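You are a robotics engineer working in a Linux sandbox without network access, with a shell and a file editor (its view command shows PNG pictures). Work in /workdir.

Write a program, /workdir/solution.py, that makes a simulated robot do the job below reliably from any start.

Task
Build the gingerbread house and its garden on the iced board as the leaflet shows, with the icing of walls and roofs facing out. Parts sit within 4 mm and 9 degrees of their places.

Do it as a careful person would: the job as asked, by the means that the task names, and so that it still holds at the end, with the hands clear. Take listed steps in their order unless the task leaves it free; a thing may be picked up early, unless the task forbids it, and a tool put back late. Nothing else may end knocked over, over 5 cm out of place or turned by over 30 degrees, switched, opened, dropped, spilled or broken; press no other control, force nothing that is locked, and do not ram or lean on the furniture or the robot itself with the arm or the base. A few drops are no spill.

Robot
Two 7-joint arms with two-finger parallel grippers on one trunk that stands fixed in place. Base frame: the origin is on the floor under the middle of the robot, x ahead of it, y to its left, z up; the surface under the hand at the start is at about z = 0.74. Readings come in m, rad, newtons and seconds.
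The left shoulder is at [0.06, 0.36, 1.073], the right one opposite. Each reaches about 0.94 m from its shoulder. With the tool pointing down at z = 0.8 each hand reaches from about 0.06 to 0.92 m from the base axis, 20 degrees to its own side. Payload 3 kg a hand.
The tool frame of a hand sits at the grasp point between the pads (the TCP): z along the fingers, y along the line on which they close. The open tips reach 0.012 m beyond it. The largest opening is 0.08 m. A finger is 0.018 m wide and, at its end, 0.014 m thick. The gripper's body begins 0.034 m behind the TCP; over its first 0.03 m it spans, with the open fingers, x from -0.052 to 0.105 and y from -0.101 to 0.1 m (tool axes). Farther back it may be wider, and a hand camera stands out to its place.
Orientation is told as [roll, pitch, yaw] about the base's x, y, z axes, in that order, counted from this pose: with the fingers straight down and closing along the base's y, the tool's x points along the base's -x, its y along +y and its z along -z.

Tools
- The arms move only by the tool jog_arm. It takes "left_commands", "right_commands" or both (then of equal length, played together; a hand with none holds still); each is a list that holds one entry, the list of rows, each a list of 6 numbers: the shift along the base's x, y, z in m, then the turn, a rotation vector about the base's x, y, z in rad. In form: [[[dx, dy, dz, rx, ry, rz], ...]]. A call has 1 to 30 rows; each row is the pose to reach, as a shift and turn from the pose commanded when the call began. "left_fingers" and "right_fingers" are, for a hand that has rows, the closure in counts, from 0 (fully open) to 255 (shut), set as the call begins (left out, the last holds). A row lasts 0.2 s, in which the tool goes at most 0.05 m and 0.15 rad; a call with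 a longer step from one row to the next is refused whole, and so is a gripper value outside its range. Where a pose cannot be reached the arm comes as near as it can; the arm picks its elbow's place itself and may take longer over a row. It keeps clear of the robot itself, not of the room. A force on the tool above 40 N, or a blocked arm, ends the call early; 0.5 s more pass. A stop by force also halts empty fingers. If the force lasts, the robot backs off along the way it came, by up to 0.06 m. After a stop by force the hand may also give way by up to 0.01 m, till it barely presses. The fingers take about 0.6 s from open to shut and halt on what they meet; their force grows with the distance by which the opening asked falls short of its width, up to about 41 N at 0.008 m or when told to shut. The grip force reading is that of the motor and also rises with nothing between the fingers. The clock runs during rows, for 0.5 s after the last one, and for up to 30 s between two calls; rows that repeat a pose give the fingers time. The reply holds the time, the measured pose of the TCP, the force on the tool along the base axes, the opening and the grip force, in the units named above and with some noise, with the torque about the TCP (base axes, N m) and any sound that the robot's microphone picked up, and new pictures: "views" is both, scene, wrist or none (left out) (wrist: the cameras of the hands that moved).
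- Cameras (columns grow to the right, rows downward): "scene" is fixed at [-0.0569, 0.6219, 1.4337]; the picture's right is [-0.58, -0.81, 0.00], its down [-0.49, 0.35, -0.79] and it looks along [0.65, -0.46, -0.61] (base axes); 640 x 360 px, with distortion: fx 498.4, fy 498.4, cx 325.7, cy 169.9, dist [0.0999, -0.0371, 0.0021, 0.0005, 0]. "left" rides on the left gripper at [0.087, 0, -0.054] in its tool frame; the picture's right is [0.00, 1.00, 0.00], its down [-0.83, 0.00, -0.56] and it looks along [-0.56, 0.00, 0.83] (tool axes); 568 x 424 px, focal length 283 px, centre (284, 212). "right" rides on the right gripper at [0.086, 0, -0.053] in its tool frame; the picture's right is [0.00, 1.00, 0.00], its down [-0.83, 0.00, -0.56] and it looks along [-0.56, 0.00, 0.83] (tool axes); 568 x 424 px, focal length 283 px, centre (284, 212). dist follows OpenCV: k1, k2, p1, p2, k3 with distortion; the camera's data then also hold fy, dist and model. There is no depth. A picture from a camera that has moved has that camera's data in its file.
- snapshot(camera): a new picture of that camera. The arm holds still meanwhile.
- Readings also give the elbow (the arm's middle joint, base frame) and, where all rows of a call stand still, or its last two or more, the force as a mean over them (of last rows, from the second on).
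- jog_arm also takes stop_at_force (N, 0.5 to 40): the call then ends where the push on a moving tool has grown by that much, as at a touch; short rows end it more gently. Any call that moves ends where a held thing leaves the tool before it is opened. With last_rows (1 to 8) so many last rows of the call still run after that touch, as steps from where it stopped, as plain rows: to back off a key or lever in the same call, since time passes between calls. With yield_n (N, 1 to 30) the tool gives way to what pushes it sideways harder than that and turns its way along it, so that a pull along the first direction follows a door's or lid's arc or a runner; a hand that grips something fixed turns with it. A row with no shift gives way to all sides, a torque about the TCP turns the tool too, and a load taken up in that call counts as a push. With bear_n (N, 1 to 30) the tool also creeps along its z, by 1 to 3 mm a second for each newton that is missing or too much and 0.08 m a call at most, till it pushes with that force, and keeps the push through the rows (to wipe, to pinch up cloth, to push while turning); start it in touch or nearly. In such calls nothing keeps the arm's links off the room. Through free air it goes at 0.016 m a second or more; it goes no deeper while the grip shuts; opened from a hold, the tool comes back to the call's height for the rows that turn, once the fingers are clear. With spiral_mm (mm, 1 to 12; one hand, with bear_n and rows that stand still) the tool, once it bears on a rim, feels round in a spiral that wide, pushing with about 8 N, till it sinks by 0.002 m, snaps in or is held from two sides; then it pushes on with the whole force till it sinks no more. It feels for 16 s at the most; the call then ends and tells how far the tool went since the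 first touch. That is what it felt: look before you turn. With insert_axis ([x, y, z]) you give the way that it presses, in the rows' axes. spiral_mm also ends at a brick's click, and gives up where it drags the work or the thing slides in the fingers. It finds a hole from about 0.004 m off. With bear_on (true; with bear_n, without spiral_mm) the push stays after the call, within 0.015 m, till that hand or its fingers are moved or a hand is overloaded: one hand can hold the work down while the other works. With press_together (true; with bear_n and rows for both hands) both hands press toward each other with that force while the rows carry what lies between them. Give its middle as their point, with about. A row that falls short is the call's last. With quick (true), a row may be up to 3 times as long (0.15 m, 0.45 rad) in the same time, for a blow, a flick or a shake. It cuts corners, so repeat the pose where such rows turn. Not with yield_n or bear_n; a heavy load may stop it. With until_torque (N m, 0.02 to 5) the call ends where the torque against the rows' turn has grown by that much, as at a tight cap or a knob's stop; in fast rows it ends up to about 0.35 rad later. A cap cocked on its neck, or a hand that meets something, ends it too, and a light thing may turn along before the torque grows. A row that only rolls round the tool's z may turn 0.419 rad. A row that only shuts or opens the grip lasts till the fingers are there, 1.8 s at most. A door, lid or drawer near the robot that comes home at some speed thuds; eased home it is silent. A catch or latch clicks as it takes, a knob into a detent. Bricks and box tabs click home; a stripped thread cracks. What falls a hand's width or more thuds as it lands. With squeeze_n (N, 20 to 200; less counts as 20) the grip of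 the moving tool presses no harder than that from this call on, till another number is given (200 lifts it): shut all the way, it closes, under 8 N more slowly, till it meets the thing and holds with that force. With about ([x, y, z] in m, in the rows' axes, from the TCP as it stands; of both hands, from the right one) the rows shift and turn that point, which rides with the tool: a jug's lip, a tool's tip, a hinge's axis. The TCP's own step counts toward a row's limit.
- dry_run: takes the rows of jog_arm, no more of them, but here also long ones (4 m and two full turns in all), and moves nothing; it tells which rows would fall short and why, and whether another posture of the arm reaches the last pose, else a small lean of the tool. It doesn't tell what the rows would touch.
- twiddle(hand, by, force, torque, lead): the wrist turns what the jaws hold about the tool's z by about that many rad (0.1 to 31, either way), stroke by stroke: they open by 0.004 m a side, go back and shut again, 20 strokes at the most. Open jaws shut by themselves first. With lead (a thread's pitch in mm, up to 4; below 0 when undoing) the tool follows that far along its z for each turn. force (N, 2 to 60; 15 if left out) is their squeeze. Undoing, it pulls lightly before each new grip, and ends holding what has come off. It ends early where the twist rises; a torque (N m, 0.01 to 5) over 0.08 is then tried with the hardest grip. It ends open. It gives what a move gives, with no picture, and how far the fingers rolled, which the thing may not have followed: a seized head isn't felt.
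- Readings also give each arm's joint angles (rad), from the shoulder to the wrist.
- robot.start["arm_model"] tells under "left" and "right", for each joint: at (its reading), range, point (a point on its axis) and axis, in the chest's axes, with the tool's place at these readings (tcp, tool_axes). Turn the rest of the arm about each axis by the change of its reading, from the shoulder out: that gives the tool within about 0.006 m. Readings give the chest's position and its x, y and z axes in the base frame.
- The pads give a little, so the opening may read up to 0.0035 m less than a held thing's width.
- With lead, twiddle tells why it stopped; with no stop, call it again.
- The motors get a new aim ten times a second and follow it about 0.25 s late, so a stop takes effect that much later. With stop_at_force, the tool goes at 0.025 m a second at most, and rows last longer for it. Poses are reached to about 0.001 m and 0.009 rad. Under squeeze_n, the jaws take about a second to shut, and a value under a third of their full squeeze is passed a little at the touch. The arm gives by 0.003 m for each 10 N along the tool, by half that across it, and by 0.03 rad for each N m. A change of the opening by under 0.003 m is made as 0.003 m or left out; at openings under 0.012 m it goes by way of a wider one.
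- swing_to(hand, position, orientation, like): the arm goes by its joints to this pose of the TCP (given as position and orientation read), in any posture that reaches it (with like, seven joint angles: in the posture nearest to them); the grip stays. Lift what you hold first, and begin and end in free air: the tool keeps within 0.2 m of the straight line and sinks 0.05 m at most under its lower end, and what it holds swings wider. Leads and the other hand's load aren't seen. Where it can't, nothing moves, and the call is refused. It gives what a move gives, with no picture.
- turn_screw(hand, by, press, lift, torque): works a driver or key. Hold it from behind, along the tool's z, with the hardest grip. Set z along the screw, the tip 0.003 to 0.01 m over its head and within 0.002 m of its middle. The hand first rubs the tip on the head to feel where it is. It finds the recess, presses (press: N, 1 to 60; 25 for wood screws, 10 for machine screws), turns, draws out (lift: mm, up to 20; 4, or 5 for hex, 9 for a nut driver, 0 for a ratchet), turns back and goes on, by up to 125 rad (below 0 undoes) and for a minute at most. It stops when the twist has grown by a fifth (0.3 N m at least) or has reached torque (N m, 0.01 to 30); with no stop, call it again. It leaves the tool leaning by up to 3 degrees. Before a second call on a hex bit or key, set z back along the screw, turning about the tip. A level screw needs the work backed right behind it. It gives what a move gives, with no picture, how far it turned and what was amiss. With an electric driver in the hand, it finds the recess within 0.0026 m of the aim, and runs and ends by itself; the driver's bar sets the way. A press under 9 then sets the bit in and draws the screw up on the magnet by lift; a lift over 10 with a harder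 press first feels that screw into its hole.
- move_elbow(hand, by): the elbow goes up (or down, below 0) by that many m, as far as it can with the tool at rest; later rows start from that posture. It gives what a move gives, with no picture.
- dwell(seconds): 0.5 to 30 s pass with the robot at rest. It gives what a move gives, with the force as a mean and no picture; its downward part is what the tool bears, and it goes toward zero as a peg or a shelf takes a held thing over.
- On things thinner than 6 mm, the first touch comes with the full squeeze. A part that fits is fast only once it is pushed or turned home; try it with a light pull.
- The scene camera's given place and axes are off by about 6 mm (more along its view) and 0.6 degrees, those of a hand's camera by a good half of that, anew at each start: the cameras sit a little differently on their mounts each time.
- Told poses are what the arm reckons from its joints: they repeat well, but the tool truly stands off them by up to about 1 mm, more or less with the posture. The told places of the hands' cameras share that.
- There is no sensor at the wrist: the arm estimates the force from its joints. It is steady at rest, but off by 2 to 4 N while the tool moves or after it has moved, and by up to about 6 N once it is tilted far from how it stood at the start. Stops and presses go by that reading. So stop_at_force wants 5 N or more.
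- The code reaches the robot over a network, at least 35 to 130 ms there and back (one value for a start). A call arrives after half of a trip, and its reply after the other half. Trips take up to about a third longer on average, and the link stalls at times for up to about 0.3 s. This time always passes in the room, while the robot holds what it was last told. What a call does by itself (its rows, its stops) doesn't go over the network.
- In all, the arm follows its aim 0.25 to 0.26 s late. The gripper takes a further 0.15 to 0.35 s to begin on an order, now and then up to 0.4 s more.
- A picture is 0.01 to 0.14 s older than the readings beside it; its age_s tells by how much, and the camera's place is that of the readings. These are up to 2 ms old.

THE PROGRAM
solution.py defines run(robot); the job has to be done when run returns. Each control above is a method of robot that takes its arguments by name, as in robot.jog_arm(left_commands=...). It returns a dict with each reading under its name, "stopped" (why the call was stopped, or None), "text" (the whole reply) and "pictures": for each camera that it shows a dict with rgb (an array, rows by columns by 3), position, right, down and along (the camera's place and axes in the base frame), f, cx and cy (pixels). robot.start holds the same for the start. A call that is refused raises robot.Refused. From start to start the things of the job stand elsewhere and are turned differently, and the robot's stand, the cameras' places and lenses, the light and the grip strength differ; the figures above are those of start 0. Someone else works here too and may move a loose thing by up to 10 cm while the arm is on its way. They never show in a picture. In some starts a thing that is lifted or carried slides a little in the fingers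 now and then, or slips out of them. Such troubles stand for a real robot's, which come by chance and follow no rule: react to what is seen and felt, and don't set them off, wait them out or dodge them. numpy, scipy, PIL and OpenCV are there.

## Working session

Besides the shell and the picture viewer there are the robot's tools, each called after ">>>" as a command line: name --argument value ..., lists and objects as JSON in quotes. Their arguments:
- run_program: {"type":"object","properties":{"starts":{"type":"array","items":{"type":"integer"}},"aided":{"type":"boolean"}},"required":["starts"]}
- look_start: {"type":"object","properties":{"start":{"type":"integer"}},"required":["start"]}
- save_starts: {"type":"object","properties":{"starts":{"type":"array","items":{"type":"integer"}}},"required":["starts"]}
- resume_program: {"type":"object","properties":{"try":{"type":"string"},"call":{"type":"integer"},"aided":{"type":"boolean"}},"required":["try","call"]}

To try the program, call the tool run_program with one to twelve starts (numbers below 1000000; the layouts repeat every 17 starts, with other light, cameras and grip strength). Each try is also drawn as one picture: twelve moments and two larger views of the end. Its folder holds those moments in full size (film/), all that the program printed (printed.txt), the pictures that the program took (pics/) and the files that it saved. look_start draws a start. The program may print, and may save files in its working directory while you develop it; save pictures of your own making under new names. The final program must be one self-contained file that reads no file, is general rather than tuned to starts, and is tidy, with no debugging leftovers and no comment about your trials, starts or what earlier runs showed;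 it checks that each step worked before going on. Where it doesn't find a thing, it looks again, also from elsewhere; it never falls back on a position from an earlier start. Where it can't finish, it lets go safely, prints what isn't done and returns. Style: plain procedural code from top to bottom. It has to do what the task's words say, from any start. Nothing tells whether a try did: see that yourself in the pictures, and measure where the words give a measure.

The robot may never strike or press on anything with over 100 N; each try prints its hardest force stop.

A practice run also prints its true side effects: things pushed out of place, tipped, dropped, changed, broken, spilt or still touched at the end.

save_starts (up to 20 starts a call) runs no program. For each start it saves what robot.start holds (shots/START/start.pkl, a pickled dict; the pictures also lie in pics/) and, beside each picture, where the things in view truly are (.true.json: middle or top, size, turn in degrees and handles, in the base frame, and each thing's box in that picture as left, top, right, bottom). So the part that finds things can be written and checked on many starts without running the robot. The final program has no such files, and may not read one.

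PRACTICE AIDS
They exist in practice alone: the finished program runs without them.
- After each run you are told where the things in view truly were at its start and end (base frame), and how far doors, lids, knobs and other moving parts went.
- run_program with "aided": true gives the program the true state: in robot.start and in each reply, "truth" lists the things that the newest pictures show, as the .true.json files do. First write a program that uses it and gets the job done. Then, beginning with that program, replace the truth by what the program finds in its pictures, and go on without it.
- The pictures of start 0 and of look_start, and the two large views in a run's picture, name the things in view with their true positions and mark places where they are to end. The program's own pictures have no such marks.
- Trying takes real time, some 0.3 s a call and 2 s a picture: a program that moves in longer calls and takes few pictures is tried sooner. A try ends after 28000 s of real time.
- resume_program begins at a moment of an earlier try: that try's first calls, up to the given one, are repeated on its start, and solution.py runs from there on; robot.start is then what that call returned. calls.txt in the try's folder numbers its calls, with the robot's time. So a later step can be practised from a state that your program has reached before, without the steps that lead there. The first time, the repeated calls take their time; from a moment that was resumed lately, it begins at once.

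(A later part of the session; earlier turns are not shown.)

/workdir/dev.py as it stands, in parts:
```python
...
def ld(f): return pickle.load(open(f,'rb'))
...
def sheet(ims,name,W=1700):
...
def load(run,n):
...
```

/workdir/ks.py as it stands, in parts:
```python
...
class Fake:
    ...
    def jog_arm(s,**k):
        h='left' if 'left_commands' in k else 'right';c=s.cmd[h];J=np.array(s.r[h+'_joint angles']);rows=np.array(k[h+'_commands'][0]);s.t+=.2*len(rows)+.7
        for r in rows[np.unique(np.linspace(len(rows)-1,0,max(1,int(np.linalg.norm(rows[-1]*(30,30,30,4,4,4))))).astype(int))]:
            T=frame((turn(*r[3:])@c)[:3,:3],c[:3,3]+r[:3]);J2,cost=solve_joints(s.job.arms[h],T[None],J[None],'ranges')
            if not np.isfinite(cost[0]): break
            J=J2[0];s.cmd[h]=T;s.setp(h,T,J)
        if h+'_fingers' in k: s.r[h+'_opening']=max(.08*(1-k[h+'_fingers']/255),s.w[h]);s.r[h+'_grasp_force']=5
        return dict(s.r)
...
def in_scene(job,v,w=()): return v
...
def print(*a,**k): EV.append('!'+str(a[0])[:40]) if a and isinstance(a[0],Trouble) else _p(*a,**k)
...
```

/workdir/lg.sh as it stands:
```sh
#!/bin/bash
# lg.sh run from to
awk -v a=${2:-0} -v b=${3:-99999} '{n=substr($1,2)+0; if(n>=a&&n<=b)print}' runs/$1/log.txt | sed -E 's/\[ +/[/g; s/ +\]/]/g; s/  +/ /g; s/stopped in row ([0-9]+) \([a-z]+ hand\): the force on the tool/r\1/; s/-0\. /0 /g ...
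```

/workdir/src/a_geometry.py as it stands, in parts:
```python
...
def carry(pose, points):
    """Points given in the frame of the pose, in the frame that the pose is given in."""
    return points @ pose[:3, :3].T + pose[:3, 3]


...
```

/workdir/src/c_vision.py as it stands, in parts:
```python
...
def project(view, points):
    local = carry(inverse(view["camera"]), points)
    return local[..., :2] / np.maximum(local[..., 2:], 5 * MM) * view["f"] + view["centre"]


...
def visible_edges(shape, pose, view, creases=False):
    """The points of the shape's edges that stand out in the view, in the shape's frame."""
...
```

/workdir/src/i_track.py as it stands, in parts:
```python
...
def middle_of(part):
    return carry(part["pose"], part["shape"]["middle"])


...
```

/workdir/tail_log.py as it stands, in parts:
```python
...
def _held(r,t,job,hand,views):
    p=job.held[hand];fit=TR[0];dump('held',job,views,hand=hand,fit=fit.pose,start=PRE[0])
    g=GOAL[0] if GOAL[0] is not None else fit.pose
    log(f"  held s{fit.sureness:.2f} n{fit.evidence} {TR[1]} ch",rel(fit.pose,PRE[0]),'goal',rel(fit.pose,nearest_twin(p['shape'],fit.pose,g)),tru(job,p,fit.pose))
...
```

```bash
cd /workdir && for s in 020_start119 020_start125 020_start127 020_start129 020_start123 020_start120 019_start128 019_start126 019_start134 019_start121 019_start124 019_start122; do echo $s; grep -A4 -E "PLAN (roof|.*gumdrop)" runs/$s/log.txt | grep -E "PLAN|opening" | cut -c1-150 | awk '/PLAN/{printf "%s %s %s %s %s %s %s %s %s %s %s", $4,$5,$6,$7,$8,$9,$10,$11,$12,$13,$14} /opening/{print " =>",$1,$4,$6,$7,$8,$9}' | head -7; done
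```

```text
020_start119
roof 1s l w22 p[ 0 -17 35] z[-0.26 0.01 -0.97] => [271 0.0195 [-1.2, 1.6, 4.1] 
roof 1s l w22 p[ 3 -17 29] z[-0.26 0.04 -0.97] => [303 0.0195 [-0.5, 2.7, 5.6] 
red gumdrop 4s l w17 p[ 0 0 25] z[-0.08 -0.7 => [520 0.0153 [-0.4, 0.3, 0.8] 
red gumdrop 4s r w17 p[ 0 -2 25] z[-0.47 0.16 => [550 0.0151 [2.6, 0.2, 0.7] 
yellow gumdrop 4s r w17 p[ 0 0 23] z[-0. 0. => [586 0.0149 [-0.8, -0.6, -1.4] 
yellow gumdrop 4s l w17 p[ 0 0 23] z[-0. -0. => [622 0.0151 [-0.3, 0.0, -1.1] 
020_start125
roof 1s l w22 p[ 0 -17 27] z[-0.26 -0.04 -0.97] => [246 0.0181 [0.5, -0.1, -0.9] 
roof 1s l w22 p[ 0 -16 31] z[-0. 0. -1.] => [279 0.0181 [-1.0, -1.6, 4.1] 
roof 1s l w22 p[ 0 -18 31] z[ 0.02 0.04 => [403 0.0192 [0.0, -0.1, 0.7] 
red gumdrop 7s r w17 p[ 0 6 22] z[ 0.01 => [665 0.0132 [0.5, 1.4, -0.2] 
red gumdrop 3s r w17 p[ 0 -2 25] z[-0.42 0.28 => [695 0.0154 [0.7, 1.9, 0.2] 
yellow gumdrop 4s l w17 p[ 0 0 23] z[ 0.yellow gumdrop 4s l w17 p[ 0 0 23] z[ 0. => [769 0.0154 [0.8, -1.5, -0.1] 
yellow gumdrop 3s r w17 p[ 0 0 23] z[-0. 0. => [831 0.0154 [-1.9, 1.1, 2.5] 
020_start127
roof 1s l w22 p[ 3 -17 29] z[-0.24 0.1 -0.97] => [239 0.0177 [-0.2, 0.2, 6.7] 
roof 1s l w22 p[ 0 -17 27] z[ 0.25 0.07 => [270 0.0192 [1.9, -2.3, 0.9] 
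roof 1s l w22 p[ 0 -18 31] z[ 0. 0.02 => [299 0.0177 [1.5, -1.2, 0.2] 
red gumdrop 4s l w17 p[ 0 0 25] z[-0.64 -0.31 => [676 0.014 [1.3, -0.5, 0.2] 
red gumdrop 9s r w17 p[ 0 7 14] z[-0.24 -0.66 => [710 0.0156 [2.5, -0.8, -0.2] 
red gumdrop 6s None       red gumdrop 8s None       red gumdrop 13s l w17 p[ 0 -7 14] z[ 0.27 => [767 0.0153 [-0.3, -0.9, -0.8] 
red gumdrop 4s l w17 p[ 0 -3 21] z[-0.71 -0.04 => [799 0.0151 [3.3, -1.2, 0.5] 
020_start129
roof 1s l w22 p[ 0 -18 33] z[-0.5 0.05 -0.87] => [656 0.0194 [1.2, 0.8, 0.1] 
roof 0s l w22 p[ 0 -17 35] z[ 0.26 -0. => [686 0.0196 [0.2, 1.8, 4.3] 
red gumdrop 5s l w17 p[ 0 3 21] z[-0.71 0.02 => [896 0.0156 [0.9, -0.6, 0.1] 
red gumdrop 4s l w17 p[ 0 -3 21] z[ 0.63red gumdrop 5s l w17 p[ 0 0 25] z[-0.46 -0.54 => [978 0.0152 [0.7, 1.2, 0.5] 
yellow gumdrop 3s l w17 p[ 0 2 22] z[-0.46 -0.2 => [1009 0.0156 [1.4, -1.4, -0.5] 
yellow gumdrop 2s r w17 p[ 0 -1 22] z[-0.21 0.15 => [1038 0.0154 [-0.2, 1.1, -2.0] 
020_start123
roof 1s l w22 p[ 0 -16 31] z[ 0. -0.roof 1s l w22 p[ 0 -16 31] z[-0. 0. -1.]roof 1s l w22 p[ 0 -16 31] z[-0. 0. -1.] => [347 0.0192 [-0.7, 0.4, 1.6] 
roof 1s l w22 p[ 0 -18 31] z[ 0. 0.03 => [385 0.019 [-0.4, 0.6, 4.1] 
roof 0s l w22 p[ -3 -17 33] z[-0.26 0. -0.97] => [415 0.0174 [-0.9, 1.5, 0.0] 
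roof 0s l w22 p[ 0 -17 35] z[ 0.16 -0.42roof 0s l w22 p[ 4 -17 31] z[-0.17 -0.27 -0.95] => [497 0.0172 [-0.5, 0.0, 1.7] 
roof 1s l w22 p[ 0 -18 31] z[ 0.07 0.09 => [541 0.0174 [0.0, -0.4, 1.5] 
roof 1s l w22 p[ 0 -18 31] z[ 0. 0.08 => [592 0.0169 [-0.9, -0.4, -0.8] 
roof 0s l w22 p[ 4 -19 34] z[-0.02 0.76 -0.66]roof 1s r w22 p[ 0 -18 31] z[ 0.02 0.07roof 0s None        roof 0s None        020_start120
roof 1s l w22 p[ 0 -17 35] z[-0.22 -0.14 -0.97] => [304 0.0195 [-0.7, 1.8, -0.5] 
roof 1s r w22 p[ -2 -17 28] z[-0.23 0.13 -0.97] => [336 0.0195 [0.5, 0.4, 1.0] 
roof 0s l w22 p[ 0 -18 33] z[-0. -0.26 -0.97]roof 0s l w22 p[ 0 -17 35] z[ 0. -0.5 => [901 0.0195 [-0.2, 1.8, 0.0] 
roof 0s None        roof 0s r w22 p[ 0 -16 31] z[-0.02 0.72 -0.69] => [968 0.0192 [3.6, 0.0, 1.1] 
019_start128
roof 1s l w22 p[ 0 -16 31] z[ 0. 0. => [257 0.0197 [0.3, 1.3, 1.4] 
roof 1s l w22 p[ -3 -17 33] z[-0.26 -0.03 -0.97] => [348 0.0197 [-1.1, 0.7, 6.2] 
red gumdrop 2s r w17 p[ 0 -2 21] z[ 0.09 => [607 0.0158 [1.5, 1.3, 2.8] 
red gumdrop 1s l w17 p[ 0 0 21] z[-0.61 0.35 => [634 0.0155 [-2.6, -1.3, 1.9] 
red gumdrop 1s r w17 p[ 0 -2 21] z[ 0.5 => [666 0.0151 [2.5, 0.5, -0.3] 
yellow gumdrop 2s l w17 p[ 0 0 19] z[ 0. => [695 0.0153 [-1.4, -0.4, 1.4] 
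yellow gumdrop 1s r w17 p[ 0 1 18] z[ 0.26 => [723 0.0155 [1.0, -0.1, 1.3] 
019_start126
roof 1s l w22 p[ 0 -16 31] z[ 0. -0. => [485 0.0195 [-3.1, -0.5, 3.5] 
roof 0s l w22 p[ 3 -17 29] z[-0.2 -0.16 -0.97] => [520 0.0195 [-0.4, -0.7, 2.3] 
red gumdrop 2s r w17 p[ 0 -2 21] z[ 0.2 => [760 0.0155 [0.0, 0.6, 0.0] 
red gumdrop 3s r w17 p[ 0 -2 21] z[-0.5 0.04 => [786 0.0155 [0.7, -0.4, 0.3] 
yellow gumdrop 3s r w17 p[ 0 -4 20] z[ 0.07 => [812 0.0155 [-0.3, 1.0, -0.5] 
yellow gumdrop 1s r w17 p[ 0 0 19] z[ 0. => [838 0.0158 [-0.6, 0.0, 0.7] 
yellow gumdrop 1s l w17 p[ 0 0 19] z[ 0. => [871 0.0155 [-0.4, -1.5, -0.5] 
019_start134
roof 1s l w22 p[ 0 -17 35] z[-0.13 -0.22 -0.97] => [264 0.0194 [-0.9, -1.4, 1.5] 
roof 0s r w22 p[ 0 -16 31] z[ 0. -0.red gumdrop 8s l w17 p[ 0 0 15] z[-0. -0. => [516 0.016 [0.5, -0.2, 1.7] 
red gumdrop 3s r w17 p[ 0 -2 21] z[-0.35 -0.35 => [551 0.0156 [-0.2, -0.4, -0.6] 
red gumdrop 1s r w17 p[ 0 -2 21] z[-0.49 0.11 => [582 0.0155 [-1.7, 0.3, -1.1] 
red gumdrop 2s r w17 p[ 0 -2 21] z[ 0.5 => [608 0.0153 [2.7, -2.0, 1.3] 
yellow gumdrop 2s l w17 p[ 0 0 19] z[-0. 0. => [635 0.0156 [-0.1, -0.8, 0.2] 
yellow gumdrop 2s l w17 p[ 0 0 19] z[ 0. => [683 0.0156 [-0.1, 0.5, 0.5] 
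019_start121
roof 1s l w22 p[ 0 -18 29] z[-0.35 0.36 -0.87] => [290 0.0198 [0.0, -2.9, 4.1] 
roof 1s l w22 p[ 0 -16 31] z[-0. -0. -1.] => [322 0.0196 [-0.6, 0.6, 5.0] 
roof 1s l w22 p[ 0 -16 31] z[-0. 0. -1.] => [367 0.0198 [-0.7, 0.8, 4.3] 
roof 1s l w22 p[ 0 -18 31] z[-0. -0.05 -1. => [399 0.0196 [-0.8, -0.9, 2.0] 
roof 1s l w22 p[ 0 -18 31] z[ 0.01 -0.01 => [424 0.0195 [-1.3, -0.1, 2.6] 
red gumdrop 2s l w17 p[ 0 0 21] z[-0.66 -0.25 => [773 0.0154 [-0.8, 0.6, 2.2] 
red gumdrop 2s l w17 p[ 0 0 21] z[-0.2 -0.68 => [809 0.0154 [-0.8, 2.7, 2.3] 
019_start124
roof 1s l w22 p[ 0 -18 29] z[-0.42 0.27 -0.87] => [340 0.0198 [1.8, -0.4, 4.7] 
roof 0s l w22 p[ -2 -17 34] z[ 0.25 0.07 => [370 0.0196 [-1.7, -2.1, 4.3] 
red gumdrop 2s l w17 p[ 0 0 21] z[ 0.67 => [1320 0.0156 [-3.2, -1.6, 0.5] 
red gumdrop 2s l w17 p[ 0 0 21] z[-0.11 -0.7 => [1354 0.0154 [-0.4, -2.2, 1.1] 
red gumdrop 1s l w17 p[ 0 0 21] z[ 0.61 => [1389 0.0152 [-3.2, -0.7, -0.4] 
yellow gumdrop 1s l w17 p[ 0 2 21] z[-0.49 -0.11yellow gumdrop 2s r w17 p[ 0 0 19] z[-0. -0. => [1463 0.0154 [0.6, 0.3, 0.1] 
yellow gumdrop 1s r w17 p[ 0 4 20] z[-0.25 0.04 => [1489 0.0148 [1.0, -0.5, 0.9] 
019_start122
roof 1s l w22 p[ 0 -18 29] z[-0.5 -0. -0.87] => [1003 0.0191 [-2.7, -0.2, 3.7] 
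roof 0s r w22 p[ 0 -16 31] z[-0. 0. -1.] => [1032 0.0195 [-0.4, 0.2, 3.4] 
red gumdrop 2s l w17 p[ 0 0 21] z[ 0.71 => [1301 0.0152 [-1.7, -0.7, -1.3] 
red gumdrop 1s l w17 p[ 0 2 21] z[-0.49 -0.11 => [1329 0.0155 [0.9, 0.8, 0.3] 
yellow gumdrop 3s l w17 p[ 0 -5 19] z[ 0. => [1361 0.0155 [-0.4, -2.0, 0.6] 
yellow gumdrop 1s l w17 p[ 0 5 19] z[-0. -0. => [1390 0.0155 [-1.7, -0.5, 0.3] 
```

```bash
cd /workdir && ls runs/020_start125 | head -8; sed -n 238,250p runs/020_start125/calls.txt | cut -c1-330; sed -n 274,282p runs/020_start125/calls.txt | cut -c1-330; cat > t47.py <<'E'
from dev import *
import sys,os
for run in sys.argv[1:]:
    last=None;out=[]
    for f in sorted(glob.glob(f'runs/{run}/d*_held.pkl')):
        d=ld(f);h=d['hand'];k=d['parts'][d['held'][h][0]][0];r=d['reading']
        key=(k,h,round(d['width'][h]*1000))
        if key!=last or d['calls']-lc>15: out.append(f"{d['calls']}:{k[-7:]}/{h[0]}{key[2]}:{r[h+'_opening']*1000:.1f},{r[h+'_grasp_force']:.0f}")
        last=key;lc=d['calls']
    print(run,*out)
E
python t47.py 020_start125 020_start127 020_start123 020_start119
```

```text
calls.txt
d0071_calib.pkl
d0071_plan.pkl
d0071_table.pkl
d0077_grip.pkl
d0088_held.pkl
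d0091_held.pkl
d0095_held.pkl
238 440.9 s dry_run
239 443.2 s jog_arm
240 444.0 s jog_arm
241 446.4 s jog_arm
242 448.6 s jog_arm
243 450.1 s jog_arm
244 450.8 s jog_arm
245 451.6 s jog_arm
246 452.4 s jog_arm
247 454.5 s jog_arm
248 454.6 s dry_run
249 458.8 s jog_arm
250 459.6 s jog_arm
274 504.7 s jog_arm
275 507.1 s jog_arm
276 509.3 s jog_arm
277 510.7 s jog_arm
278 512.1 s jog_arm
279 512.9 s jog_arm
280 514.9 s jog_arm
281 515.1 s dry_run
282 516.0 s jog_arm
020_start125 88:de wall/l6:5.8,21 118:de wall/r6:5.7,21 157:w gable/l6:6.5,24 185:r gable/l6:6.6,20 218:door/l6:5.4,21 251:roof/l22:17.8,16 285:roof/l22:17.8,18 353:door/l6:5.0,25 383:door/l6:5.0,23 408:roof/l22:17.8,17 435:ridge/l6:5.3,21 462:chimney/l27:27.1,4 488:ir foot/l6:6.5,24 552:ir foot/r6:6.1,22 580:fir tip/l37:34.5,16 640:fir tip/r32:29.8,17 670:gumdrop/r17:13.2,23 710:gumdrop/r17:15.4,15 774:gumdrop/l17:15.4,15 837:gumdrop/r17:15.4,16 876:gumdrop/l17:15.1,17 912:fence/l6:6.1,23 941:fence/r6:6.5,24
020_start127 85:de wall/l6:6.2,20 115:de wall/r6:6.2,21 143:w gable/r6:6.0,22 173:r gable/l6:6.2,21 216:door/l6:6.5,21 244:roof/l22:17.4,21 275:roof/l22:17.9,21 304:roof/l22:17.7,21 332:ridge/l6:5.5,21 357:chimney/l27:27.0,6 383:ir foot/l6:6.0,21 412:ir foot/r6:5.7,20 444:fir tip/l37:34.8,21 507:fir tip/l6:6.5,21 582:ir foot/l6:6.0,21 623:fir tip/l37:34.6,21 652:fir tip/r32:29.6,21 684:gumdrop/l17:14.0,21 716:gumdrop/r17:15.6,21 774:gumdrop/l17:15.3,21 807:gumdrop/l17:15.1,21 840:gumdrop/r17:14.8,21 869:gumdrop/l17:14.8,21 900:fence/r6:6.5,21 1007:fence/r74:68.4,21 1066:fence/l40:36.4,21 1084:fence/r6:6.2,21
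020_start123 88:de wall/l6:6.2,21 117:de wall/r6:6.2,21 147:w gable/r6:6.5,21 176:r gable/l6:6.2,21 220:door/l6:6.0,21 361:roof/l22:19.0,21 390:roof/l22:19.0,21 513:roof/l22:16.9,21 546:roof/l22:16.9,21 597:roof/l22:16.9,20
020_start119 117:de wall/l6:6.3,27 148:de wall/r6:6.1,27 177:w gable/r6:5.9,20 205:r gable/l6:5.5,19 246:door/l6:6.3,29 276:roof/l22:19.5,17 310:roof/l22:19.5,18 345:ridge/l6:6.1,20 380:chimney/l23:22.9,7 406:ir foot/l6:6.5,24 435:ir foot/r6:6.3,29 465:fir tip/l37:34.2,17 495:fir tip/r32:29.8,17 528:gumdrop/l17:15.3,20 564:gumdrop/r17:15.1,19 593:gumdrop/r17:14.9,19 629:gumdrop/l17:15.1,19 666:fence/r6:5.7,19 696:fence/r6:5.9,19
```

```bash
cd /workdir && cat x_crush.py; ./lg.sh 020_start127 228 305 200; ./lg.sh 020_start125 655 700 200
```

```text
def run(robot):
    job=new_job(robot);T=robot.start['truth']
    ch=[t for t in T if 'chimney' in t['name']]
    if not ch: print('no chimney');return
    t=ch[0];hand='left' if t['centre'][1]>0 else 'right'
    P=shift(t['centre'][0],t['centre'][1],.74)@turn(z=t['yaw']*DEG)
    def tool(axis,z):
        c=[P@shift(z=z*MM)@turn(z=(a+(90 if axis=='x' else 0))*DEG)@frame(FINGERS_DOWN) for a in (0,180)]
        return min(c,key=lambda q:abs(rotation_vector(q@frame(FINGERS_DOWN))[2]))
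    def rd(): return f"{job.reading[hand+'_opening']*1000:.1f}/{job.reading[hand+'_grasp_force']:.0f}"
    def raw(counts,n=1,sq=20):
        job.reading=robot.jog_arm(squeeze_n=sq,**{hand+'_commands':[[[0]*6]*n]},**({hand+'_fingers':counts} if counts is not None else {}));return rd()
    cnt=lambda w:int(round(255*(1-w/80)))
    def size():
        v=take_view(job,hand);g=np.stack(np.meshgrid(np.arange(-25,25,.1),np.arange(-25,25,.1),39.7),-1)[:,:,0]*MM
        im=sample(v['image'],project(v,carry(P,g))).min(2);m=(im>(im[240:260,240:260].mean()+np.median(im[:20]))/2).astype(np.uint8)
        n,l=cv2.connectedComponents(m);m=l==l[250,250]
        return f"[{np.median(m.sum(1)[200:300])/10:.1f}x{np.median(m.sum(0)[200:300])/10:.1f}]"
    follow(job,hand,[shifted(tool('y',36),.2*UP)],.04)
    for axis,two in (('x',1),('y',1),('x',0),('y',0)):
        w={'x':27.2,'y':23.2}[axis];raw(cnt(w+12),4);at=tool(axis,33);up=shifted(at,.055*UP)
        follow(job,hand,[up],.03);out=[size()]
        for k,d in enumerate((2,2,2,1,3,2)):
            follow(job,hand,[shifted(at,at[:3,1]*MM*(0,1.5,-1.5)[k%3])],.02)
            if two: raw(cnt(w+3))
            out+=[raw(cnt(w-d))];raw(cnt(w+12),3);follow(job,hand,[shifted(at,.02*UP)],.02)
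        follow(job,hand,[up],.02)
        print(axis,two,*out,size())
[232 425s] watch [784.6 -39.9 1013.6][110.4 -119.9 -72.9]
[233 425s] grip s0.96 c1.0 n271 stay/1 [0.7 -0.2 -0.][0 -0.2 -0.2] TRUE[-0.9 -0.2 0.7] y98 tilt0
[239 434s] opening 0.0177 F [-0.2, 0.2, 6.7]
[244 440s] held s0.69 n343 MOVED from 0.54/5 ch [1.3 2.3 -0.7][0.6 -0.9 -1.5] goal [0.6 1.6 27.][0.5 -1. -1.7] TRUE[-1.9 1.3 8.6] y90 tilt45
[248 444s] held s0.50 n248 stay/7 ch [-0.1 -0.2 -0.2][0 -0.2 0.] goal [-0.4 -0.2 10.4][0. -0.2 -0.2] TRUE[-1.8 0.9 9.] y92 tilt45
[252 449s] held s0.44 n204 stay/21 ch [0.2 0. -0.2][0. 0. 0.1] goal [0.6 0.2 0.3][-0.1 0.2 -0.1] TRUE[-2. 0.4 9.1] y93 tilt45
[256 455s] PLACED roof s0.38 n325 stay/9 [0.6 0.1 0.6][-0.2 0.1 -0.2] TRUE[-2. 5.5 4.7] y94 tilt45
[256 455s] STEP right roof
[256 455s] PLAN roof 1s l w22 p[0 -17 27] z[0.25 0.07 -0.97] c0.9 g7.7 s0.0 > l w22 p[0 -17 27] z[0 0.5 -0.87] c1.0 g8.0 s0.0 GOAL
[265 476s] watch [662.6 -341. 982.3][-44.9 -124.3 -86.6]
[266 477s] grip s0.96 c1.0 n307 stay/1 [0.6 -0.7 0.7][0. -0.2 -0.2] TRUE[-0.6 0.4 0.] y16 tilt0
[270 484s] opening 0.0192 F [1.9, -2.3, 0.9]
[275 493s] held s0.59 n284 MOVED from 0.32/5 ch [-0.5 -0.3 -3.1][-0.1 0.2 -0.1] goal [-0.7 0 24.7][-0.3 0.1 -0.] TRUE[1.3 -4.2 8.8] y-90 tilt45
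[279 497s] held s0.49 n253 MOVED from 0.26/21 ch [-0.2 -1.1 -3.][0.1 -0.2 -0.1] goal [0. -1.1 7.5][0.2 0.1 -0.2] TRUE[1.4 -2.9 11.8] y-90 tilt45
[282 500s] held s0.44 n256 stay/21 ch [0.4 -0.2 -0.7][0. -0.1 -0.] goal [0.2 0.4 10.1][0.2 0. -0.2] TRUE[2.3 -3.4 12.2] y-90 tilt45
[285 504s] held s0.65 n243 MOVED from 0.49/6 ch [-0.4 1. 0.9][0 0. 0.1] goal [-0.1 0.9 1.9][0.2 0.1 -0.1] TRUE[1.6 -3.9 11.4] y-90 tilt45
[289 509s] PLACED roof s0.59 n357 MOVED from 0.05/5 [-4.6 -2.2 2.6][0.9 -0.3 -0.4] TRUE[6.1 -4.6 2.5] y-90 tilt45
[289 509s] STEP right roof
[289 509s] PLAN roof 1s l w22 p[0 -18 31] z[0. 0.02 -1.] c0.8 g8.0 s0.0 > l w22 p[0 -18 31] z[0 0. -1.] c0.8 g8.0 s0.0 GOAL
[294 517s] watch [662.8 -243.6 1002.1][-48.1 -133.1 -76.5]
[295 518s] grip s0.53 c1.0 n203 MOVED from 0.38/7 [0.1 2.2 -0.1][0.5 -1.5 0.7] TRUE[6.9 -6.6 2.4] y-90 tilt45
[299 524s] opening 0.0177 F [1.5, -1.2, 0.2]
[304 529s] held s0.65 n426 MOVED from 0.12/5 ch [3.5 0.1 -3.5][1.6 1. 0.] goal [3.4 0.4 24.7][1.6 0.9 0.1] TRUE[-2.2 -5.9 5.1] y-91 tilt43
[660 1230s] watch [766.9 334.4 971.4][124.1 -51.6 -22.4]
[661 1231s] grip s0.87 c1.0 n82 MOVED from 0.24/2 [-0.8 4.7 0.1][0.3 -0.1 0.] TRUE[0 -1.8 0.9] y-47 tilt0
[665 1238s] opening 0.0132 F [0.5, 1.4, -0.2]
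[670 1246s] held s0.73 n81 MOVED from 0.28/5 ch [-1. 1.3 1.7][0.5 -1.4 0.1] goal [-1.8 1.3 24.1][0.7 -1.7 0.] TRUE[-0.1 -1.1 0.9] y-135 tilt0
[674 1251s] held s0.70 n82 stay/2 ch [0 0. 0.][0. 0. -0.] goal [0.2 -0.3 6.1][0. 0.2 -0.] TRUE[-0.4 -0.6 0.9] y-135 tilt2
[677 1254s] held s0.83 n47 MOVED from 0.57/2 ch [-1.6 -0.5 -0.5][0.1 -1.1 -0.] goal [-1.3 -0.6 -0.1][0.1 -0.9 0.] TRUE[1.3 -0.2 1.2] y-135 tilt2
[681 1258s] PLACED red gumdrop s0.72 n116 MOVED from 0.42/5 [0.2 -1.6 -4.9][0. 0.1 -0.] TRUE[-0.3 0.8 1.] y-135 tilt0
[681 1258s] STEP right red gumdrop
[681 1258s] PLAN red gumdrop 3s r w17 p[0 -2 25] z[-0.42 0.28 -0.87] c1.3 g7.8 s0.0 > r w17 p[0 -2 25] z[0.48 -0.16 -0.87] c1.9 g3.2 s0.0 GOAL
[690 1281s] watch [735. -3.4 928.8][57.3 -138.8 -60.9]
[691 1282s] grip s0.83 c1.0 n79 MOVED from 0.60/2 [-1.6 -0.1 0.4][-0.1 0.1 0.2] TRUE[-118.7 481.9 14.5] y-135 tilt0
[695 1290s] opening 0.0154 F [0.7, 1.9, 0.2]
```

```bash
cd /workdir && cp solution.py sol_keep.py && cat > solution.py <<'E'
def run(robot):
    hand='left';R=[robot.start]
    def rd(): r=R[0];return f"{r[hand+'_opening']*1000:.1f}/{r[hand+'_grasp_force']:.0f}"+('!' if r.get('stopped') else '')
    def raw(counts,n=1,sq=20,d=(0,0,0)):
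        R[0]=robot.jog_arm(squeeze_n=sq,**{hand+'_commands':[[[*d,0,0,0]]*n]},**({hand+'_fingers':counts} if counts is not None else {}));return rd()
    cnt=lambda w:int(round(255*(1-w/80)))
    w=22
    print('start',rd(),R[0][hand+'_position'])
    for d in (1,2,2,3,3,2,4,4,2,5,2):
        print(d,raw(cnt(w-d)),raw(None),raw(None),'|',raw(cnt(w+12),3))
    for k in range(2):
        print('two-stage',raw(cnt(w-2)),raw(None),raw(255),raw(None),raw(None),raw(None,8),'|',raw(cnt(w+12),3),raw(cnt(w-2)),raw(None),raw(cnt(w+12),3))
    for k in range(3):
        print('shut',raw(255),raw(None),raw(None),raw(None,8),'|',raw(cnt(w+12),3),raw(cnt(w-2)),raw(None),raw(cnt(w+12),3))
E
```

```text
(no output)
```

>>> resume_program --try "runs/020_start125" --call 277 --aided true

```text
start 125: the program ran to its end; ended at 614 s after 88 calls; force stops 1, the hardest at 40 N; side effects: gb roof l broken; gb roof r broken; gb roof r is still touched; picture: runs/021_start125/film.png
truly, at the start (base frame, m): gingerbread side wall middle [0.73, 0.395, 0.781], turned -90.0 degrees; gingerbread side wall middle [0.73, -0.095, 0.781], turned -90.0 degrees; gingerbread door gable middle [0.805, 0.395, 0.796], turned -90.0 degrees; gingerbread window gable middle [0.805, -0.095, 0.796], turned -90.0 degrees; gingerbread roof middle [0.531, 0.428, 0.75], turned -172.0 degrees; gingerbread roof middle [0.53, -0.09, 0.75], turned 34.0 degrees; gingerbread ridge middle [0.66, 0.395, 0.763], turned -90.0 degrees; gingerbread chimney middle [0.535, 0.534, 0.76], turned -123.0 degrees; gingerbread door middle [0.59, -0.26, 0.769], turned -90.0 degrees; tall fir foot middle [0.73, 0.535, 0.788], turned -90.0 degrees; tall fir tip middle [0.805, 0.535, 0.79],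 turned -90.0 degrees; short fir foot middle [0.73, -0.235, 0.776], turned -90.0 degrees; short fir tip middle [0.805, -0.235, 0.777], turned -90.0 degrees; gingerbread fence middle [0.66, -0.07, 0.764], turned -90.0 degrees; gingerbread fence middle [0.66, -0.18, 0.764], turned -90.0 degrees; gumdrop middle [0.506, 0.252, 0.752], turned -47.0 degrees
truly, at the end (base frame, m): gingerbread side wall middle [0.71, 0.183, 0.791], turned 180.0 degrees; gingerbread side wall middle [0.709, 0.117, 0.791], turned 0.0 degrees; gingerbread door gable middle [0.666, 0.15, 0.814], turned -90.0 degrees; gingerbread window gable middle [0.752, 0.149, 0.814], turned 90.0 degrees; gingerbread roof middle [0.71, 0.186, 0.848], turned 90.0 degrees; gingerbread roof middle [0.533, -0.094, 0.75], turned 31.0 degrees; gingerbread ridge middle [0.66, 0.395, 0.763], turned -90.0 degrees; gingerbread chimney middle [0.535, 0.534, 0.76], turned -123.0 degrees; gingerbread door middle [0.627, 0.144, 0.774], turned 22.0 degrees; tall fir foot middle [0.73, 0.535, 0.788], turned -90.0 degrees; tall fir tip middle [0.805, 0.535, 0.79], turned -90.0 degrees; short fir foot middle [0.73, -0.235, 0.776], turned -90.0 degrees; short fir tip middle [0.805, -0.235, 0.777], turned -90.0 degrees; gingerbread fence middle [0.66, -0.07, 0.764], turned -90.0 degrees; gingerbread fence middle [0.66, -0.18, 0.764], turned -90.0 degrees; gumdrop middle [0.506, 0.252, 0.752], turned -47.0 degrees
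start 19.3/15 [0.5317, -0.0906, 0.7595]
1 23.1/2 20.8/2 21.0/3 | 33.9/0
2 21.0/2 21.1/2 20.8/2 | 33.8/0
2 20.6/2 20.6/2 20.6/2 | 33.4/0
3 20.6/6 19.9/6 20.1/5 | 34.0/0
3 20.1/6 20.1/5 20.1/5 | 34.0/0
2 21.1/3 20.8/2 20.8/2 | 33.9/0
4 20.1/8 19.8/7 19.9/7 | 33.9/0
4 20.1/7 19.9/7 19.9/7 | 33.8/0
2 20.7/2 20.6/2 20.6/2 | 33.6/0
5 19.8/9 19.6/9 19.6/9 | 33.8/0
2 21.1/3 21.1/2 21.1/2 | 34.0/0
two-stage 20.8/2 20.6/2 19.3/15 18.4/19 18.4/18 18.1/17 | 34.0/0 20.3/0 20.3/0 34.3/0
two-stage 20.6/0 20.6/0 17.8/18 17.8/18 17.8/18 17.8/17 | 33.9/0 20.6/2 20.4/1 34.3/1
shut 17.8/17 17.7/17 17.7/16 17.7/17 | 33.8/0 20.3/0 20.3/0 34.3/0
shut 18.1/16 18.0/15 17.8/15 17.8/15 | 34.0/1 19.8/0 19.8/1 33.8/0
shut 18.1/17 17.8/17 17.8/17 17.8/17 | 33.9/0 21.3/4 20.6/2 33.4/0
```

```bash
cd /workdir && cp sol_keep.py solution.py && ./lg.sh 020_start125 205 235 200; echo; grep -n "STEP short fir tip" runs/020_start120/log.txt | head -3; awk '/STEP short fir tip/{c++} c>=1' runs/020_start120/log.txt | head -75 | sed -E 's/\[ +/[/g; s/ +\]/]/g; s/  +/ /g; s/stopped in row ([0-9]+) \([a-z]+ hand\): the force on the tool/r\1/' | cut -c1-190
```

```text
[206 391s] watch [873.2 -77.1 975.6][103.5 -113.8 -88.4]
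[207 392s] grip s0.92 c1.0 n121 MOVED from 0.76/2 [-0.3 -0.9 0.][-0.7 -0.2 -0.1] TRUE[0.1 0.6 1.4] y-90 tilt0
[211 399s] opening 0.0054 F [2.1, -2.2, 0.3]
[218 414s] held s0.71 n53 stay/4 ch [0.4 -0.2 -0.][0. 0. -0.1] goal [0.1 1. 28.][-0.1 0. 0.] TRUE[-0.1 0.1 1.4] y35 tilt1
[221 417s] held s0.84 n52 MOVED from 0.59/2 ch [-1.4 -1. -5.5][-1. 1.4 0.] goal [-1.5 -0.9 5.7][-1.2 1.4 -0.] TRUE[1. 0.6 6.8] y35 tilt1
[225 421s] held s0.73 n51 stay/2 ch [-0.4 0.3 0.][0 0. 0.1] goal [-0.8 0.2 10.6][0 0.1 0.] TRUE[0.7 0.9 6.7] y35 tilt1
[226 421s] STOP left r7 changed by as much F [1.3, 0.5, 2.2] at [0.6332, 0.1478, 0.7994]
[229 426s] held s0.72 n53 stay/2 ch [0.1 -0.1 -0.][0. 0. -0.] goal [0.5 0.3 2.1][0 0.1 0.] TRUE[0.5 0.9 7.2] y35 tilt1
[233 430s] PLACED door s0.68 n116 stay/5 [0.4 0.4 2.1][0. 0.1 0.] TRUE[-16.4 -11.3 -5.8] y21 tilt90
[233 430s] STEP left roof
[233 430s] PLAN roof 1s l w22 p[0 -17 27] z[-0.26 -0.04 -0.97] c0.9 g6.4 s0.0 > l w22 p[0 -17 27] z[0. -0.5 -0.87] c1.0 g8.0 s0.0 GOAL

134:[496 890s] STEP short fir tip
158:[618 1120s] STEP short fir tip
171:[659 1208s] STEP short fir tip
[496 890s] STEP short fir tip
[496 890s] PLAN short fir tip 1s r w32 p[0 0 49] z[0. -0. -1.] c1.8 g8.0 s0.0 > r w32 p[0 0 49] z[0. -0. -1.] c1.8 g6.9 s0.0 GOAL
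[502 904s] watch [580.8 73.6 968.6][88.3 81.3 2.9]
[503 905s] grip s0.77 c1.0 n163 stay/2 [0.2 0.2 0.2][0.1 0.1 -0.] TRUE[-0.4 0.8 0.9] yaw-90.0 tilt0
[507 912s] opening 0.0294 F [-0.2, -1.2, 2.1]
[512 920s] held s0.63 n326 MOVED from 0.48/5 ch [-0.7 -1.2 -1.8][-1.3 0.4 -0.7] goal [-1. -1.7 74.9][-1.2 0.4 -0.9] TRUE[0.4 1. 1.2] yaw-1.0 tilt3
[516 924s] held s0.60 n309 stay/5 ch [-0.1 0.1 0.][0. -0. -0.] goal [-0.3 0.1 59.8][-0.3 0.1 0.2] TRUE[-0.2 0.6 1.2] yaw0.0 tilt2
[520 934s] held s0.60 n184 MOVED from 0.47/5 ch [0.5 0.4 0.3][1.8 -0.6 -1.1] goal [0.6 0.5 0.9][1.5 -0.5 -0.9] TRUE[-1. 1.1 0.2] yaw0.0 tilt2
[524 939s] TROUBLE the short fir tip has not stayed where it was let go s0.04 n229
[557 1012s] REVIEW short fir foot [-1.8 0.3 0.8][-0.2 13. -0.5] s0.05
[557 1012s] REVIEW short fir tip lost s0.00
[557 1012s] search short fir tip None
[557 1012s] search short fir tip None
[557 1012s] NEAR [0.76 -0.11 0.78] 5s missing ['short fir tip'] 0
[593 1078s] TABLE 1s missing [] 0
[593 1078s] STEP short fir foot
[593 1078s] PLAN short fir foot 2s r w6 p[11 0 33] z[0. 0.5 -0.87] c0.6 g8.0 s0.3 > r w6 p[11 0 33] z[0. 0.5 -0.87] c0.7 g8.0 s0.0 GOAL
[598 1094s] watch [493.4 -35.8 891.9][118.2 37.5 73.1]
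[599 1095s] grip s0.73 c1.0 n161 stay/2 [0.1 0. 0.][0. -0. -0.] TRUE[-0.4 1.4 0.7] yaw-90.0 tilt13
[603 1103s] opening 0.0057 F [3.1, 1.7, 2.0]
[608 1107s] held s0.93 n320 stay/1 ch [-0. -0.2 -0.][-0. -0. -0.1] goal [-0. -0.7 28.][-0.1 -0.1 -0.3] TRUE[0.1 0.8 0.6] yaw-90.0 tilt0
[611 1111s] held s0.86 n320 stay/2 ch [-0.1 -0.3 -0.3][-0.1 0. -0.] goal [-0.6 0.5 11.7][-0.1 -0.1 -0.3] TRUE[0.7 0.6 -0.2] yaw-90.0 tilt0
[614 1115s] held s0.91 n264 stay/1 ch [0. -0.2 -0.2][-0.1 -0. -0.] goal [1. -0.3 0.1][-0.1 -0.1 -0.3] TRUE[0.1 1.4 0.5] yaw-90.0 tilt0
[618 1120s] PLACED short fir foot s0.90 n417 stay/1 [1. -0.1 -0.1][0.1 0. -0.3] TRUE[0.1 1.2 0.7] yaw-90.0 tilt0
[618 1120s] STEP short fir tip
[618 1120s] PLAN short fir tip 0s None
[618 1120s] try without ['fence'] False
[618 1120s] try without ['fence', 'fence'] False
[618 1120s] try without ['fence', 'fence', 'yellow gumdrop'] False
[618 1120s] PLAN short fir tip 0s None
[618 1120s] ROUGH short fir tip 7s r w53 p[-12 -3 20] z[-0.01 0.03 -1.] c2.7 g1.9 s0.0
[624 1141s] grip s0.82 c1.0 n131 stay/2 [-0. 0.5 -0.][-0.1 -0. 0.2] TRUE[3.9 1.2 -0.6] yaw169.0 tilt94
[626 1143s] STOP right r6 changed by as muc F [0.8, -0.6, 2.1] at [0.7354, -0.2053, 0.7631]
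[627 1147s] TROUBLE the right hand did not get hold of the short fir tip: r6 changed by as much as was asked; the commanded pose now lies on the row's line, as far along as the tool got s0.8
[659 1208s] REVIEW fence lost s0.09
[659 1208s] search fence s0.77 [711.9 -213.3 744.3][-17.9 -17.9 88.8]
[659 1208s] NEAR [0.75 -0.2 0.76] 4s missing [] 0
[659 1208s] STEP short fir tip
[659 1208s] PLAN short fir tip 0s None
[659 1208s] try without ['fence'] False
[659 1208s] try without ['fence', 'fence'] False
[659 1208s] try without ['fence', 'fence', 'yellow gumdrop'] False
[659 1208s] PLAN short fir tip 0s None
[659 1208s] ROUGH short fir tip 7s r w57 p[-7 -3 20] z[0.1 0.07 -0.99] c2.7 g1.1 s0.0
[665 1235s] grip s0.61 c1.0 n239 stay/5 [-0.3 -0.4 0.1][-0. -0. -0.] TRUE[4.2 1.6 -0.7] yaw169.0 tilt94
[667 1237s] STOP right r6 changed by as muc F [0.1, 0.7, 3.4] at [0.739, -0.2067, 0.7642]
[668 1240s] TROUBLE the right hand did not get hold of the short fir tip: r6 changed by as much as was asked; the commanded pose now lies on the row's line, as far along as the tool got s0.6
[701 1307s] NEAR [0.75 -0.2 0.76] 3s missing [] 0
[701 1307s] STEP short fir tip
[701 1307s] PLAN short fir tip 0s None
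[701 1307s] try without ['fence'] False
[701 1307s] try without ['fence', 'fence'] False
[701 1307s] try without ['fence', 'fence', 'yellow gumdrop'] False
[701 1307s] PLAN short fir tip 0s None
[701 1307s] ROUGH short fir tip 7s r w55 p[-11 -1 22] z[0. 0.04 -1.] c3.5 g1.4 s0.0
[705 1325s] grip s0.80 c1.0 n176 stay/2 [0.5 0.4 0.3][-0.1 0. 0.2] TRUE[3.8 1.2 -1.] yaw169.0 tilt94
[710 1332s] opening 0.0473 F [-6.7, 9.6, 3.5]
[711 1332s] STOP right r4 changed by as muc F [-0.1, 5.6, 4.4] at [0.7319, -0.1938, 0.7574]
[713 1338s] TROUBLE the short fir tip is stuck: r4 changed by as much as was asked; the commanded pose now lies on the row's line, as far along as the tool got s0.80 n176
[743 1393s] REVIEW side wall [0.5 2.8 0.][-0. -0. 0.9] s0.18
[743 1393s] REVIEW ridge [-1.4 1.3 -0.6][-0. 0. 0.8] s0.62
[743 1393s] REVIEW short fir tip [-2.1 4.5 -4.3][-1.4 -0.9 -13.5] s0.62
[743 1393s] NEAR [0.75 -0.19 0.76] 4s missing [] 0
[743 1393s] STEP short fir tip
[743 1393s] PLAN short fir tip 0s None
[743 1393s] try without ['fence'] False
[743 1393s] try without ['fence', 'fence'] False
[743 1393s] try without ['fence', 'fence', 'yellow gumdrop'] False
[743 1393s] PLAN short fir tip 0s None
[743 1393s] ROUGH short fir tip 5s r w46 p[-3 -11 15] z[-0.27 0.03 -0.96] c3.4 g1.0 s0.0
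[749 1418s] grip s0.69 c1.0 n192 MOVED from 0.59/5 [-0.5 1.2 0.5][-0.6 0.6 -1.5] TRUE[6.4 4.1 -0.7] yaw155.0 tilt94
[751 1420s] STOP right r5 changed by as muc F [1.7, 0.3, 3.5] at [0.7474, -0.1979, 0.7723]
[752 1423s] TROUBLE the right hand did not get hold of the short fir tip: r5 changed by as much as was asked; the commanded pose now lies on the row's line, as far along as the tool got s0.6
[783 1484s] REVIEW side wall [-0.3 0.3 -0.][0. 0. 0.6] s0.11
[783 1484s] REVIEW door gable [-0.8 1.3 0.][0. -0. -0.1] s0.24
```

```bash
cd /workdir && export OMP_NUM_THREADS=1 OPENBLAS_NUM_THREADS=1 && cat v1.py; python v1.py 020_start125 0218_held,0221_held,0233_placed 4
```

```text
# v1.py run name[,name..] [k] : dumps' views with all parts overlaid
from dev import *
import sys
run=sys.argv[1];k=float(sys.argv[3]) if len(sys.argv)>3 else 1;ims=[]
for n in sys.argv[2].split(','):
    job,vs,d=load(run,n)
    for v in vs[:int(sys.argv[4]) if len(sys.argv)>4 else 9]:
        items=[p for p in job.parts if p['pose'] is not None and p['pose'][2,3]>0]
        im=cv2.resize(np.clip(v['image'],0,255).astype(np.uint8),None,fx=k,fy=k,interpolation=cv2.INTER_CUBIC)
        for p in items:
            w=in_scene(job,v,[p]);e=visible_edges(p['shape'],p['pose'],w,False)
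            if len(e['rows']):
                for q in project(v,carry(p['pose'],e['rows'][::2,:3])): cv2.circle(im,tuple(np.round((q+0.5)*k-0.5).astype(int)),0,(0,255,255),-1)
        ims.append(im[::-1,::-1])
sheet(ims,'a',1720)
```

View /workdir/pics/a.png

```text
read_image /workdir/pics/a.png failed: ret.returncode=1, ret.stderr=b'convert: the picture is 2272x10176 pixels; each side may be at most 4096\n'
```

```bash
cd /workdir && export OMP_NUM_THREADS=1 OPENBLAS_NUM_THREADS=1 && cat > v2.py <<'E'
# v2.py run name[,name..] kind [half-size px] : crops around one part, overlay
from dev import *
import sys
run=sys.argv[1];ims=[];H=int(sys.argv[4]) if len(sys.argv)>4 else 70;k=280/H/1
for n in sys.argv[2].split(','):
    job,vs,d=load(run,n);ps=[p for p in job.parts if p['kind']==sys.argv[3].replace('_',' ') and p['pose'] is not None]
    for v in vs[-2:]:
        p=min(ps,key=lambda p:np.linalg.norm(middle_of(p)-v['camera'][:3,3]))
        if d.get('fit') is not None and 'trouble' not in n: p['pose']=d['fit']
        c=project(v,middle_of(p)[None])[0];s=k/2
        M=np.array([[-s,0,140+s*c[0]],[0,-s,140+s*c[1]]]);im=cv2.warpAffine(np.clip(v['image'],0,255).astype(np.uint8),M,(280,280),flags=cv2.INTER_CUBIC)
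        e=visible_edges(p['shape'],p['pose'],in_scene(job,v,[p]),False)
        if len(e['rows']):
            for q in project(v,carry(p['pose'],e['rows'][:,:3])): cv2.circle(im,tuple(np.round(M@np.r_[q,1]).astype(int)),0,(0,255,255),-1)
        cv2.putText(im,n[:6]+v['hand'][0],(3,14),0,.5,(0,0,255));ims.append(im)
sheet(ims,'a',1700)
E
python v2.py 020_start125 0218_held,0221_held,0233_placed door 45; cp pics/a.png pics/b.png;  python v2.py 020_start120 0516_held,0520_held,0524_trouble short_fir_tip 80; python -c "
import cv2,numpy as np
cv2.imwrite('pics/a.png',np.vstack([cv2.imread('pics/b.png'),cv2.imread('pics/a.png')]))"
```

```text
(no output)
```

View /workdir/pics/a.png

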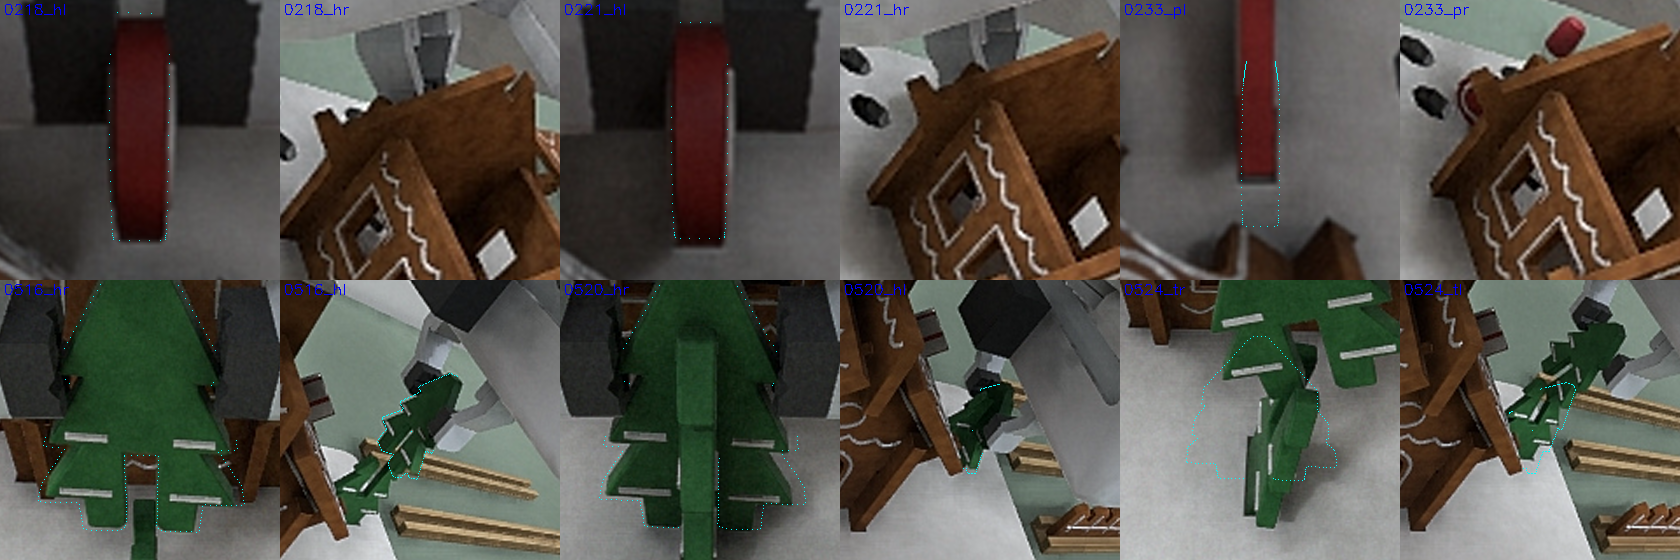

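```bash
cd /workdir && export OMP_NUM_THREADS=1 OPENBLAS_NUM_THREADS=1 && python - <<'E'
exec(open('dev.py').read())
for n in('0520_held','0524_trouble'):
    d=ld(f'runs/020_start120/d{n}.pkl');r=d['reading'];print(n,r['right_opening'],r['right_grasp_force'],r['right_position'],r['right_ft_force'],d['width'])
job,vs,d=load('020_start120','0516_held');v=vs[0]
job2,vs2,d=load('020_start120','0524_trouble');v2=vs2[0]
ims=[cv2.resize(np.clip(x['image']**.7*7,0,255).astype(np.uint8)[::-1,::-1][70:290,150:420],None,fx=3,fy=3,interpolation=cv2.INTER_CUBIC) for x in(v,v2)]
sheet(ims,'a')
E
sed -n 518,526p runs/020_start120/calls.txt; grep -n "def aim_camera" -B22 -A32 src/e_board.py
```

```text
0520_held 0.0289 15.3 [0.7608, -0.1079, 0.8129] [1.5, 0.0, 3.7] {'left': np.float64(0.037), 'right': np.float64(0.032)}
0524_trouble 0.039 0.0 [0.7604, -0.1094, 0.8676] [0.4, -0.7, 0.6] {'left': np.float64(0.037), 'right': np.float64(0.032)}
518 931.9 s jog_arm
519 932.8 s jog_arm
520 933.6 s jog_arm
521 935.0 s jog_arm
522 937.0 s jog_arm
523 937.9 s jog_arm
524 938.7 s jog_arm
525 939.2 s dry_run
526 944.2 s jog_arm
28-    """The view with the hands and all known things drawn in, but for those left out."""
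29-    things = standing_things(job) + [part for part in job.held.values() if part]
30-    return with_known(view, view["hands"] + [(thing["shape"]["faces"], thing["pose"]) for thing in things
31-                                             if not among(thing, without)])
32-
33-
34-def cameras_around(target, distances):
35-    """Camera poses that look at the target, with the heading, dip, roll and distance of each."""
36-    grid = np.meshgrid(np.arange(-180, 180, 15) * DEG, np.array([20, 30, 42, 55, 70, 85]) * DEG,
37-                       np.array([0, -40, 40, -90, 90, 180]) * DEG, distances)
38-    heading, dip, roll, distance = [values.ravel() for values in grid]
39-    cameras = np.tile(np.eye(4), (len(roll), 1, 1))
40-    cameras[:, :3, :3] = Rotation.from_euler("ZYZ", np.c_[heading, dip + 90 * DEG, roll + 90 * DEG]).as_matrix()
41-    cameras[:, :3, 3] = target - cameras[:, :3, 2] * distance[:, None]
42-    return SimpleNamespace(poses=cameras, along=cameras[:, :3, 2], heading=heading, dip=dip, roll=roll, distance=distance)
43-
44-
45-def hidden_share(job, camera, points, things):
46-    view = dict(camera=camera, f=200.0, centre=np.array([80.0, 80.0]), size=np.array([160, 160]))
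47-    return 1 - pixel_index(with_known(view, things), points)[1].mean()
48-
49-
50:def aim_camera(job, hand, cameras, cost, points=None, blockers=(), keep_off=()):
51-    """Takes the hand to the least costly of the camera poses that it can reach, and that shows the points."""
52-    tools = cameras.poses @ inverse(job.lens[hand] @ job.mount[hand])
53-    joints, strain = solve_joints(job.arms[hand], tools)
54-    effort = np.abs(joints - joint_angles(job, hand)).max(1)
55-    cost = cost + 0.5 * strain + 0.12 * effort + 0.6 * np.maximum(tools[:, 2, 2] + 0.75, 0)
56-    cost += 0.5 * setbacks_at(job, hand, tools, 0.1)
57-    around = surroundings(job, other_than=hand)
58-    boxes = np.concatenate([hand_boxes(0)[:6], hand_boxes(FULL_OPENING)])
59-    balls = link_balls(job.arms[hand], joints)
60-    choices = []
61-    for k in np.argsort(cost)[:np.isfinite(cost).sum()]:
62-        if len(choices) >= 40 or (len(choices) >= 4 and cost[k] > min(choices)[0]):
63-            break
64-        if all(min(boxes_clearance(zone, tools[k], boxes), links_clearance(zone, balls[k])) > 20 * MM
65-               for zone in (around, *keep_off)):
66-            hidden = 0 if points is None else hidden_share(job, cameras.poses[k], points, blockers)
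67-            choices.append((cost[k] + 3 * hidden, k))
68-    return any(try_travel(job, hand, tools[k], FULL_OPENING) for _, k in sorted(choices)[:8])
69-
70-
71-def look_at(job, hand, target, heading, dip, distance):
72-    """A view of the target from about that direction and distance, or None if the hand can get nowhere near."""
73-    cameras = cameras_around(target, distance * np.array([0.85, 1, 1.2, 1.45]))
74-    along = np.array([np.cos(heading) * np.cos(dip), np.sin(heading) * np.cos(dip), -np.sin(dip)])
75-    cost = 3 * np.linalg.norm(cameras.along - along, axis=1) + 2 * np.abs(np.log(cameras.distance / distance))
76-    return take_view(job, hand) if aim_camera(job, hand, cameras, cost) else None
77-
78-
79-def spot_board(views, height):
80-    """The board's rough pose, from the dark lines of its slots and rim, and how well they match (0 to 1)."""
81-    def dark_lines(gray):
82-        lines = cv2.morphologyEx(gray, cv2.MORPH_CLOSE, np.ones((7, 7), np.uint8)) - gray
```

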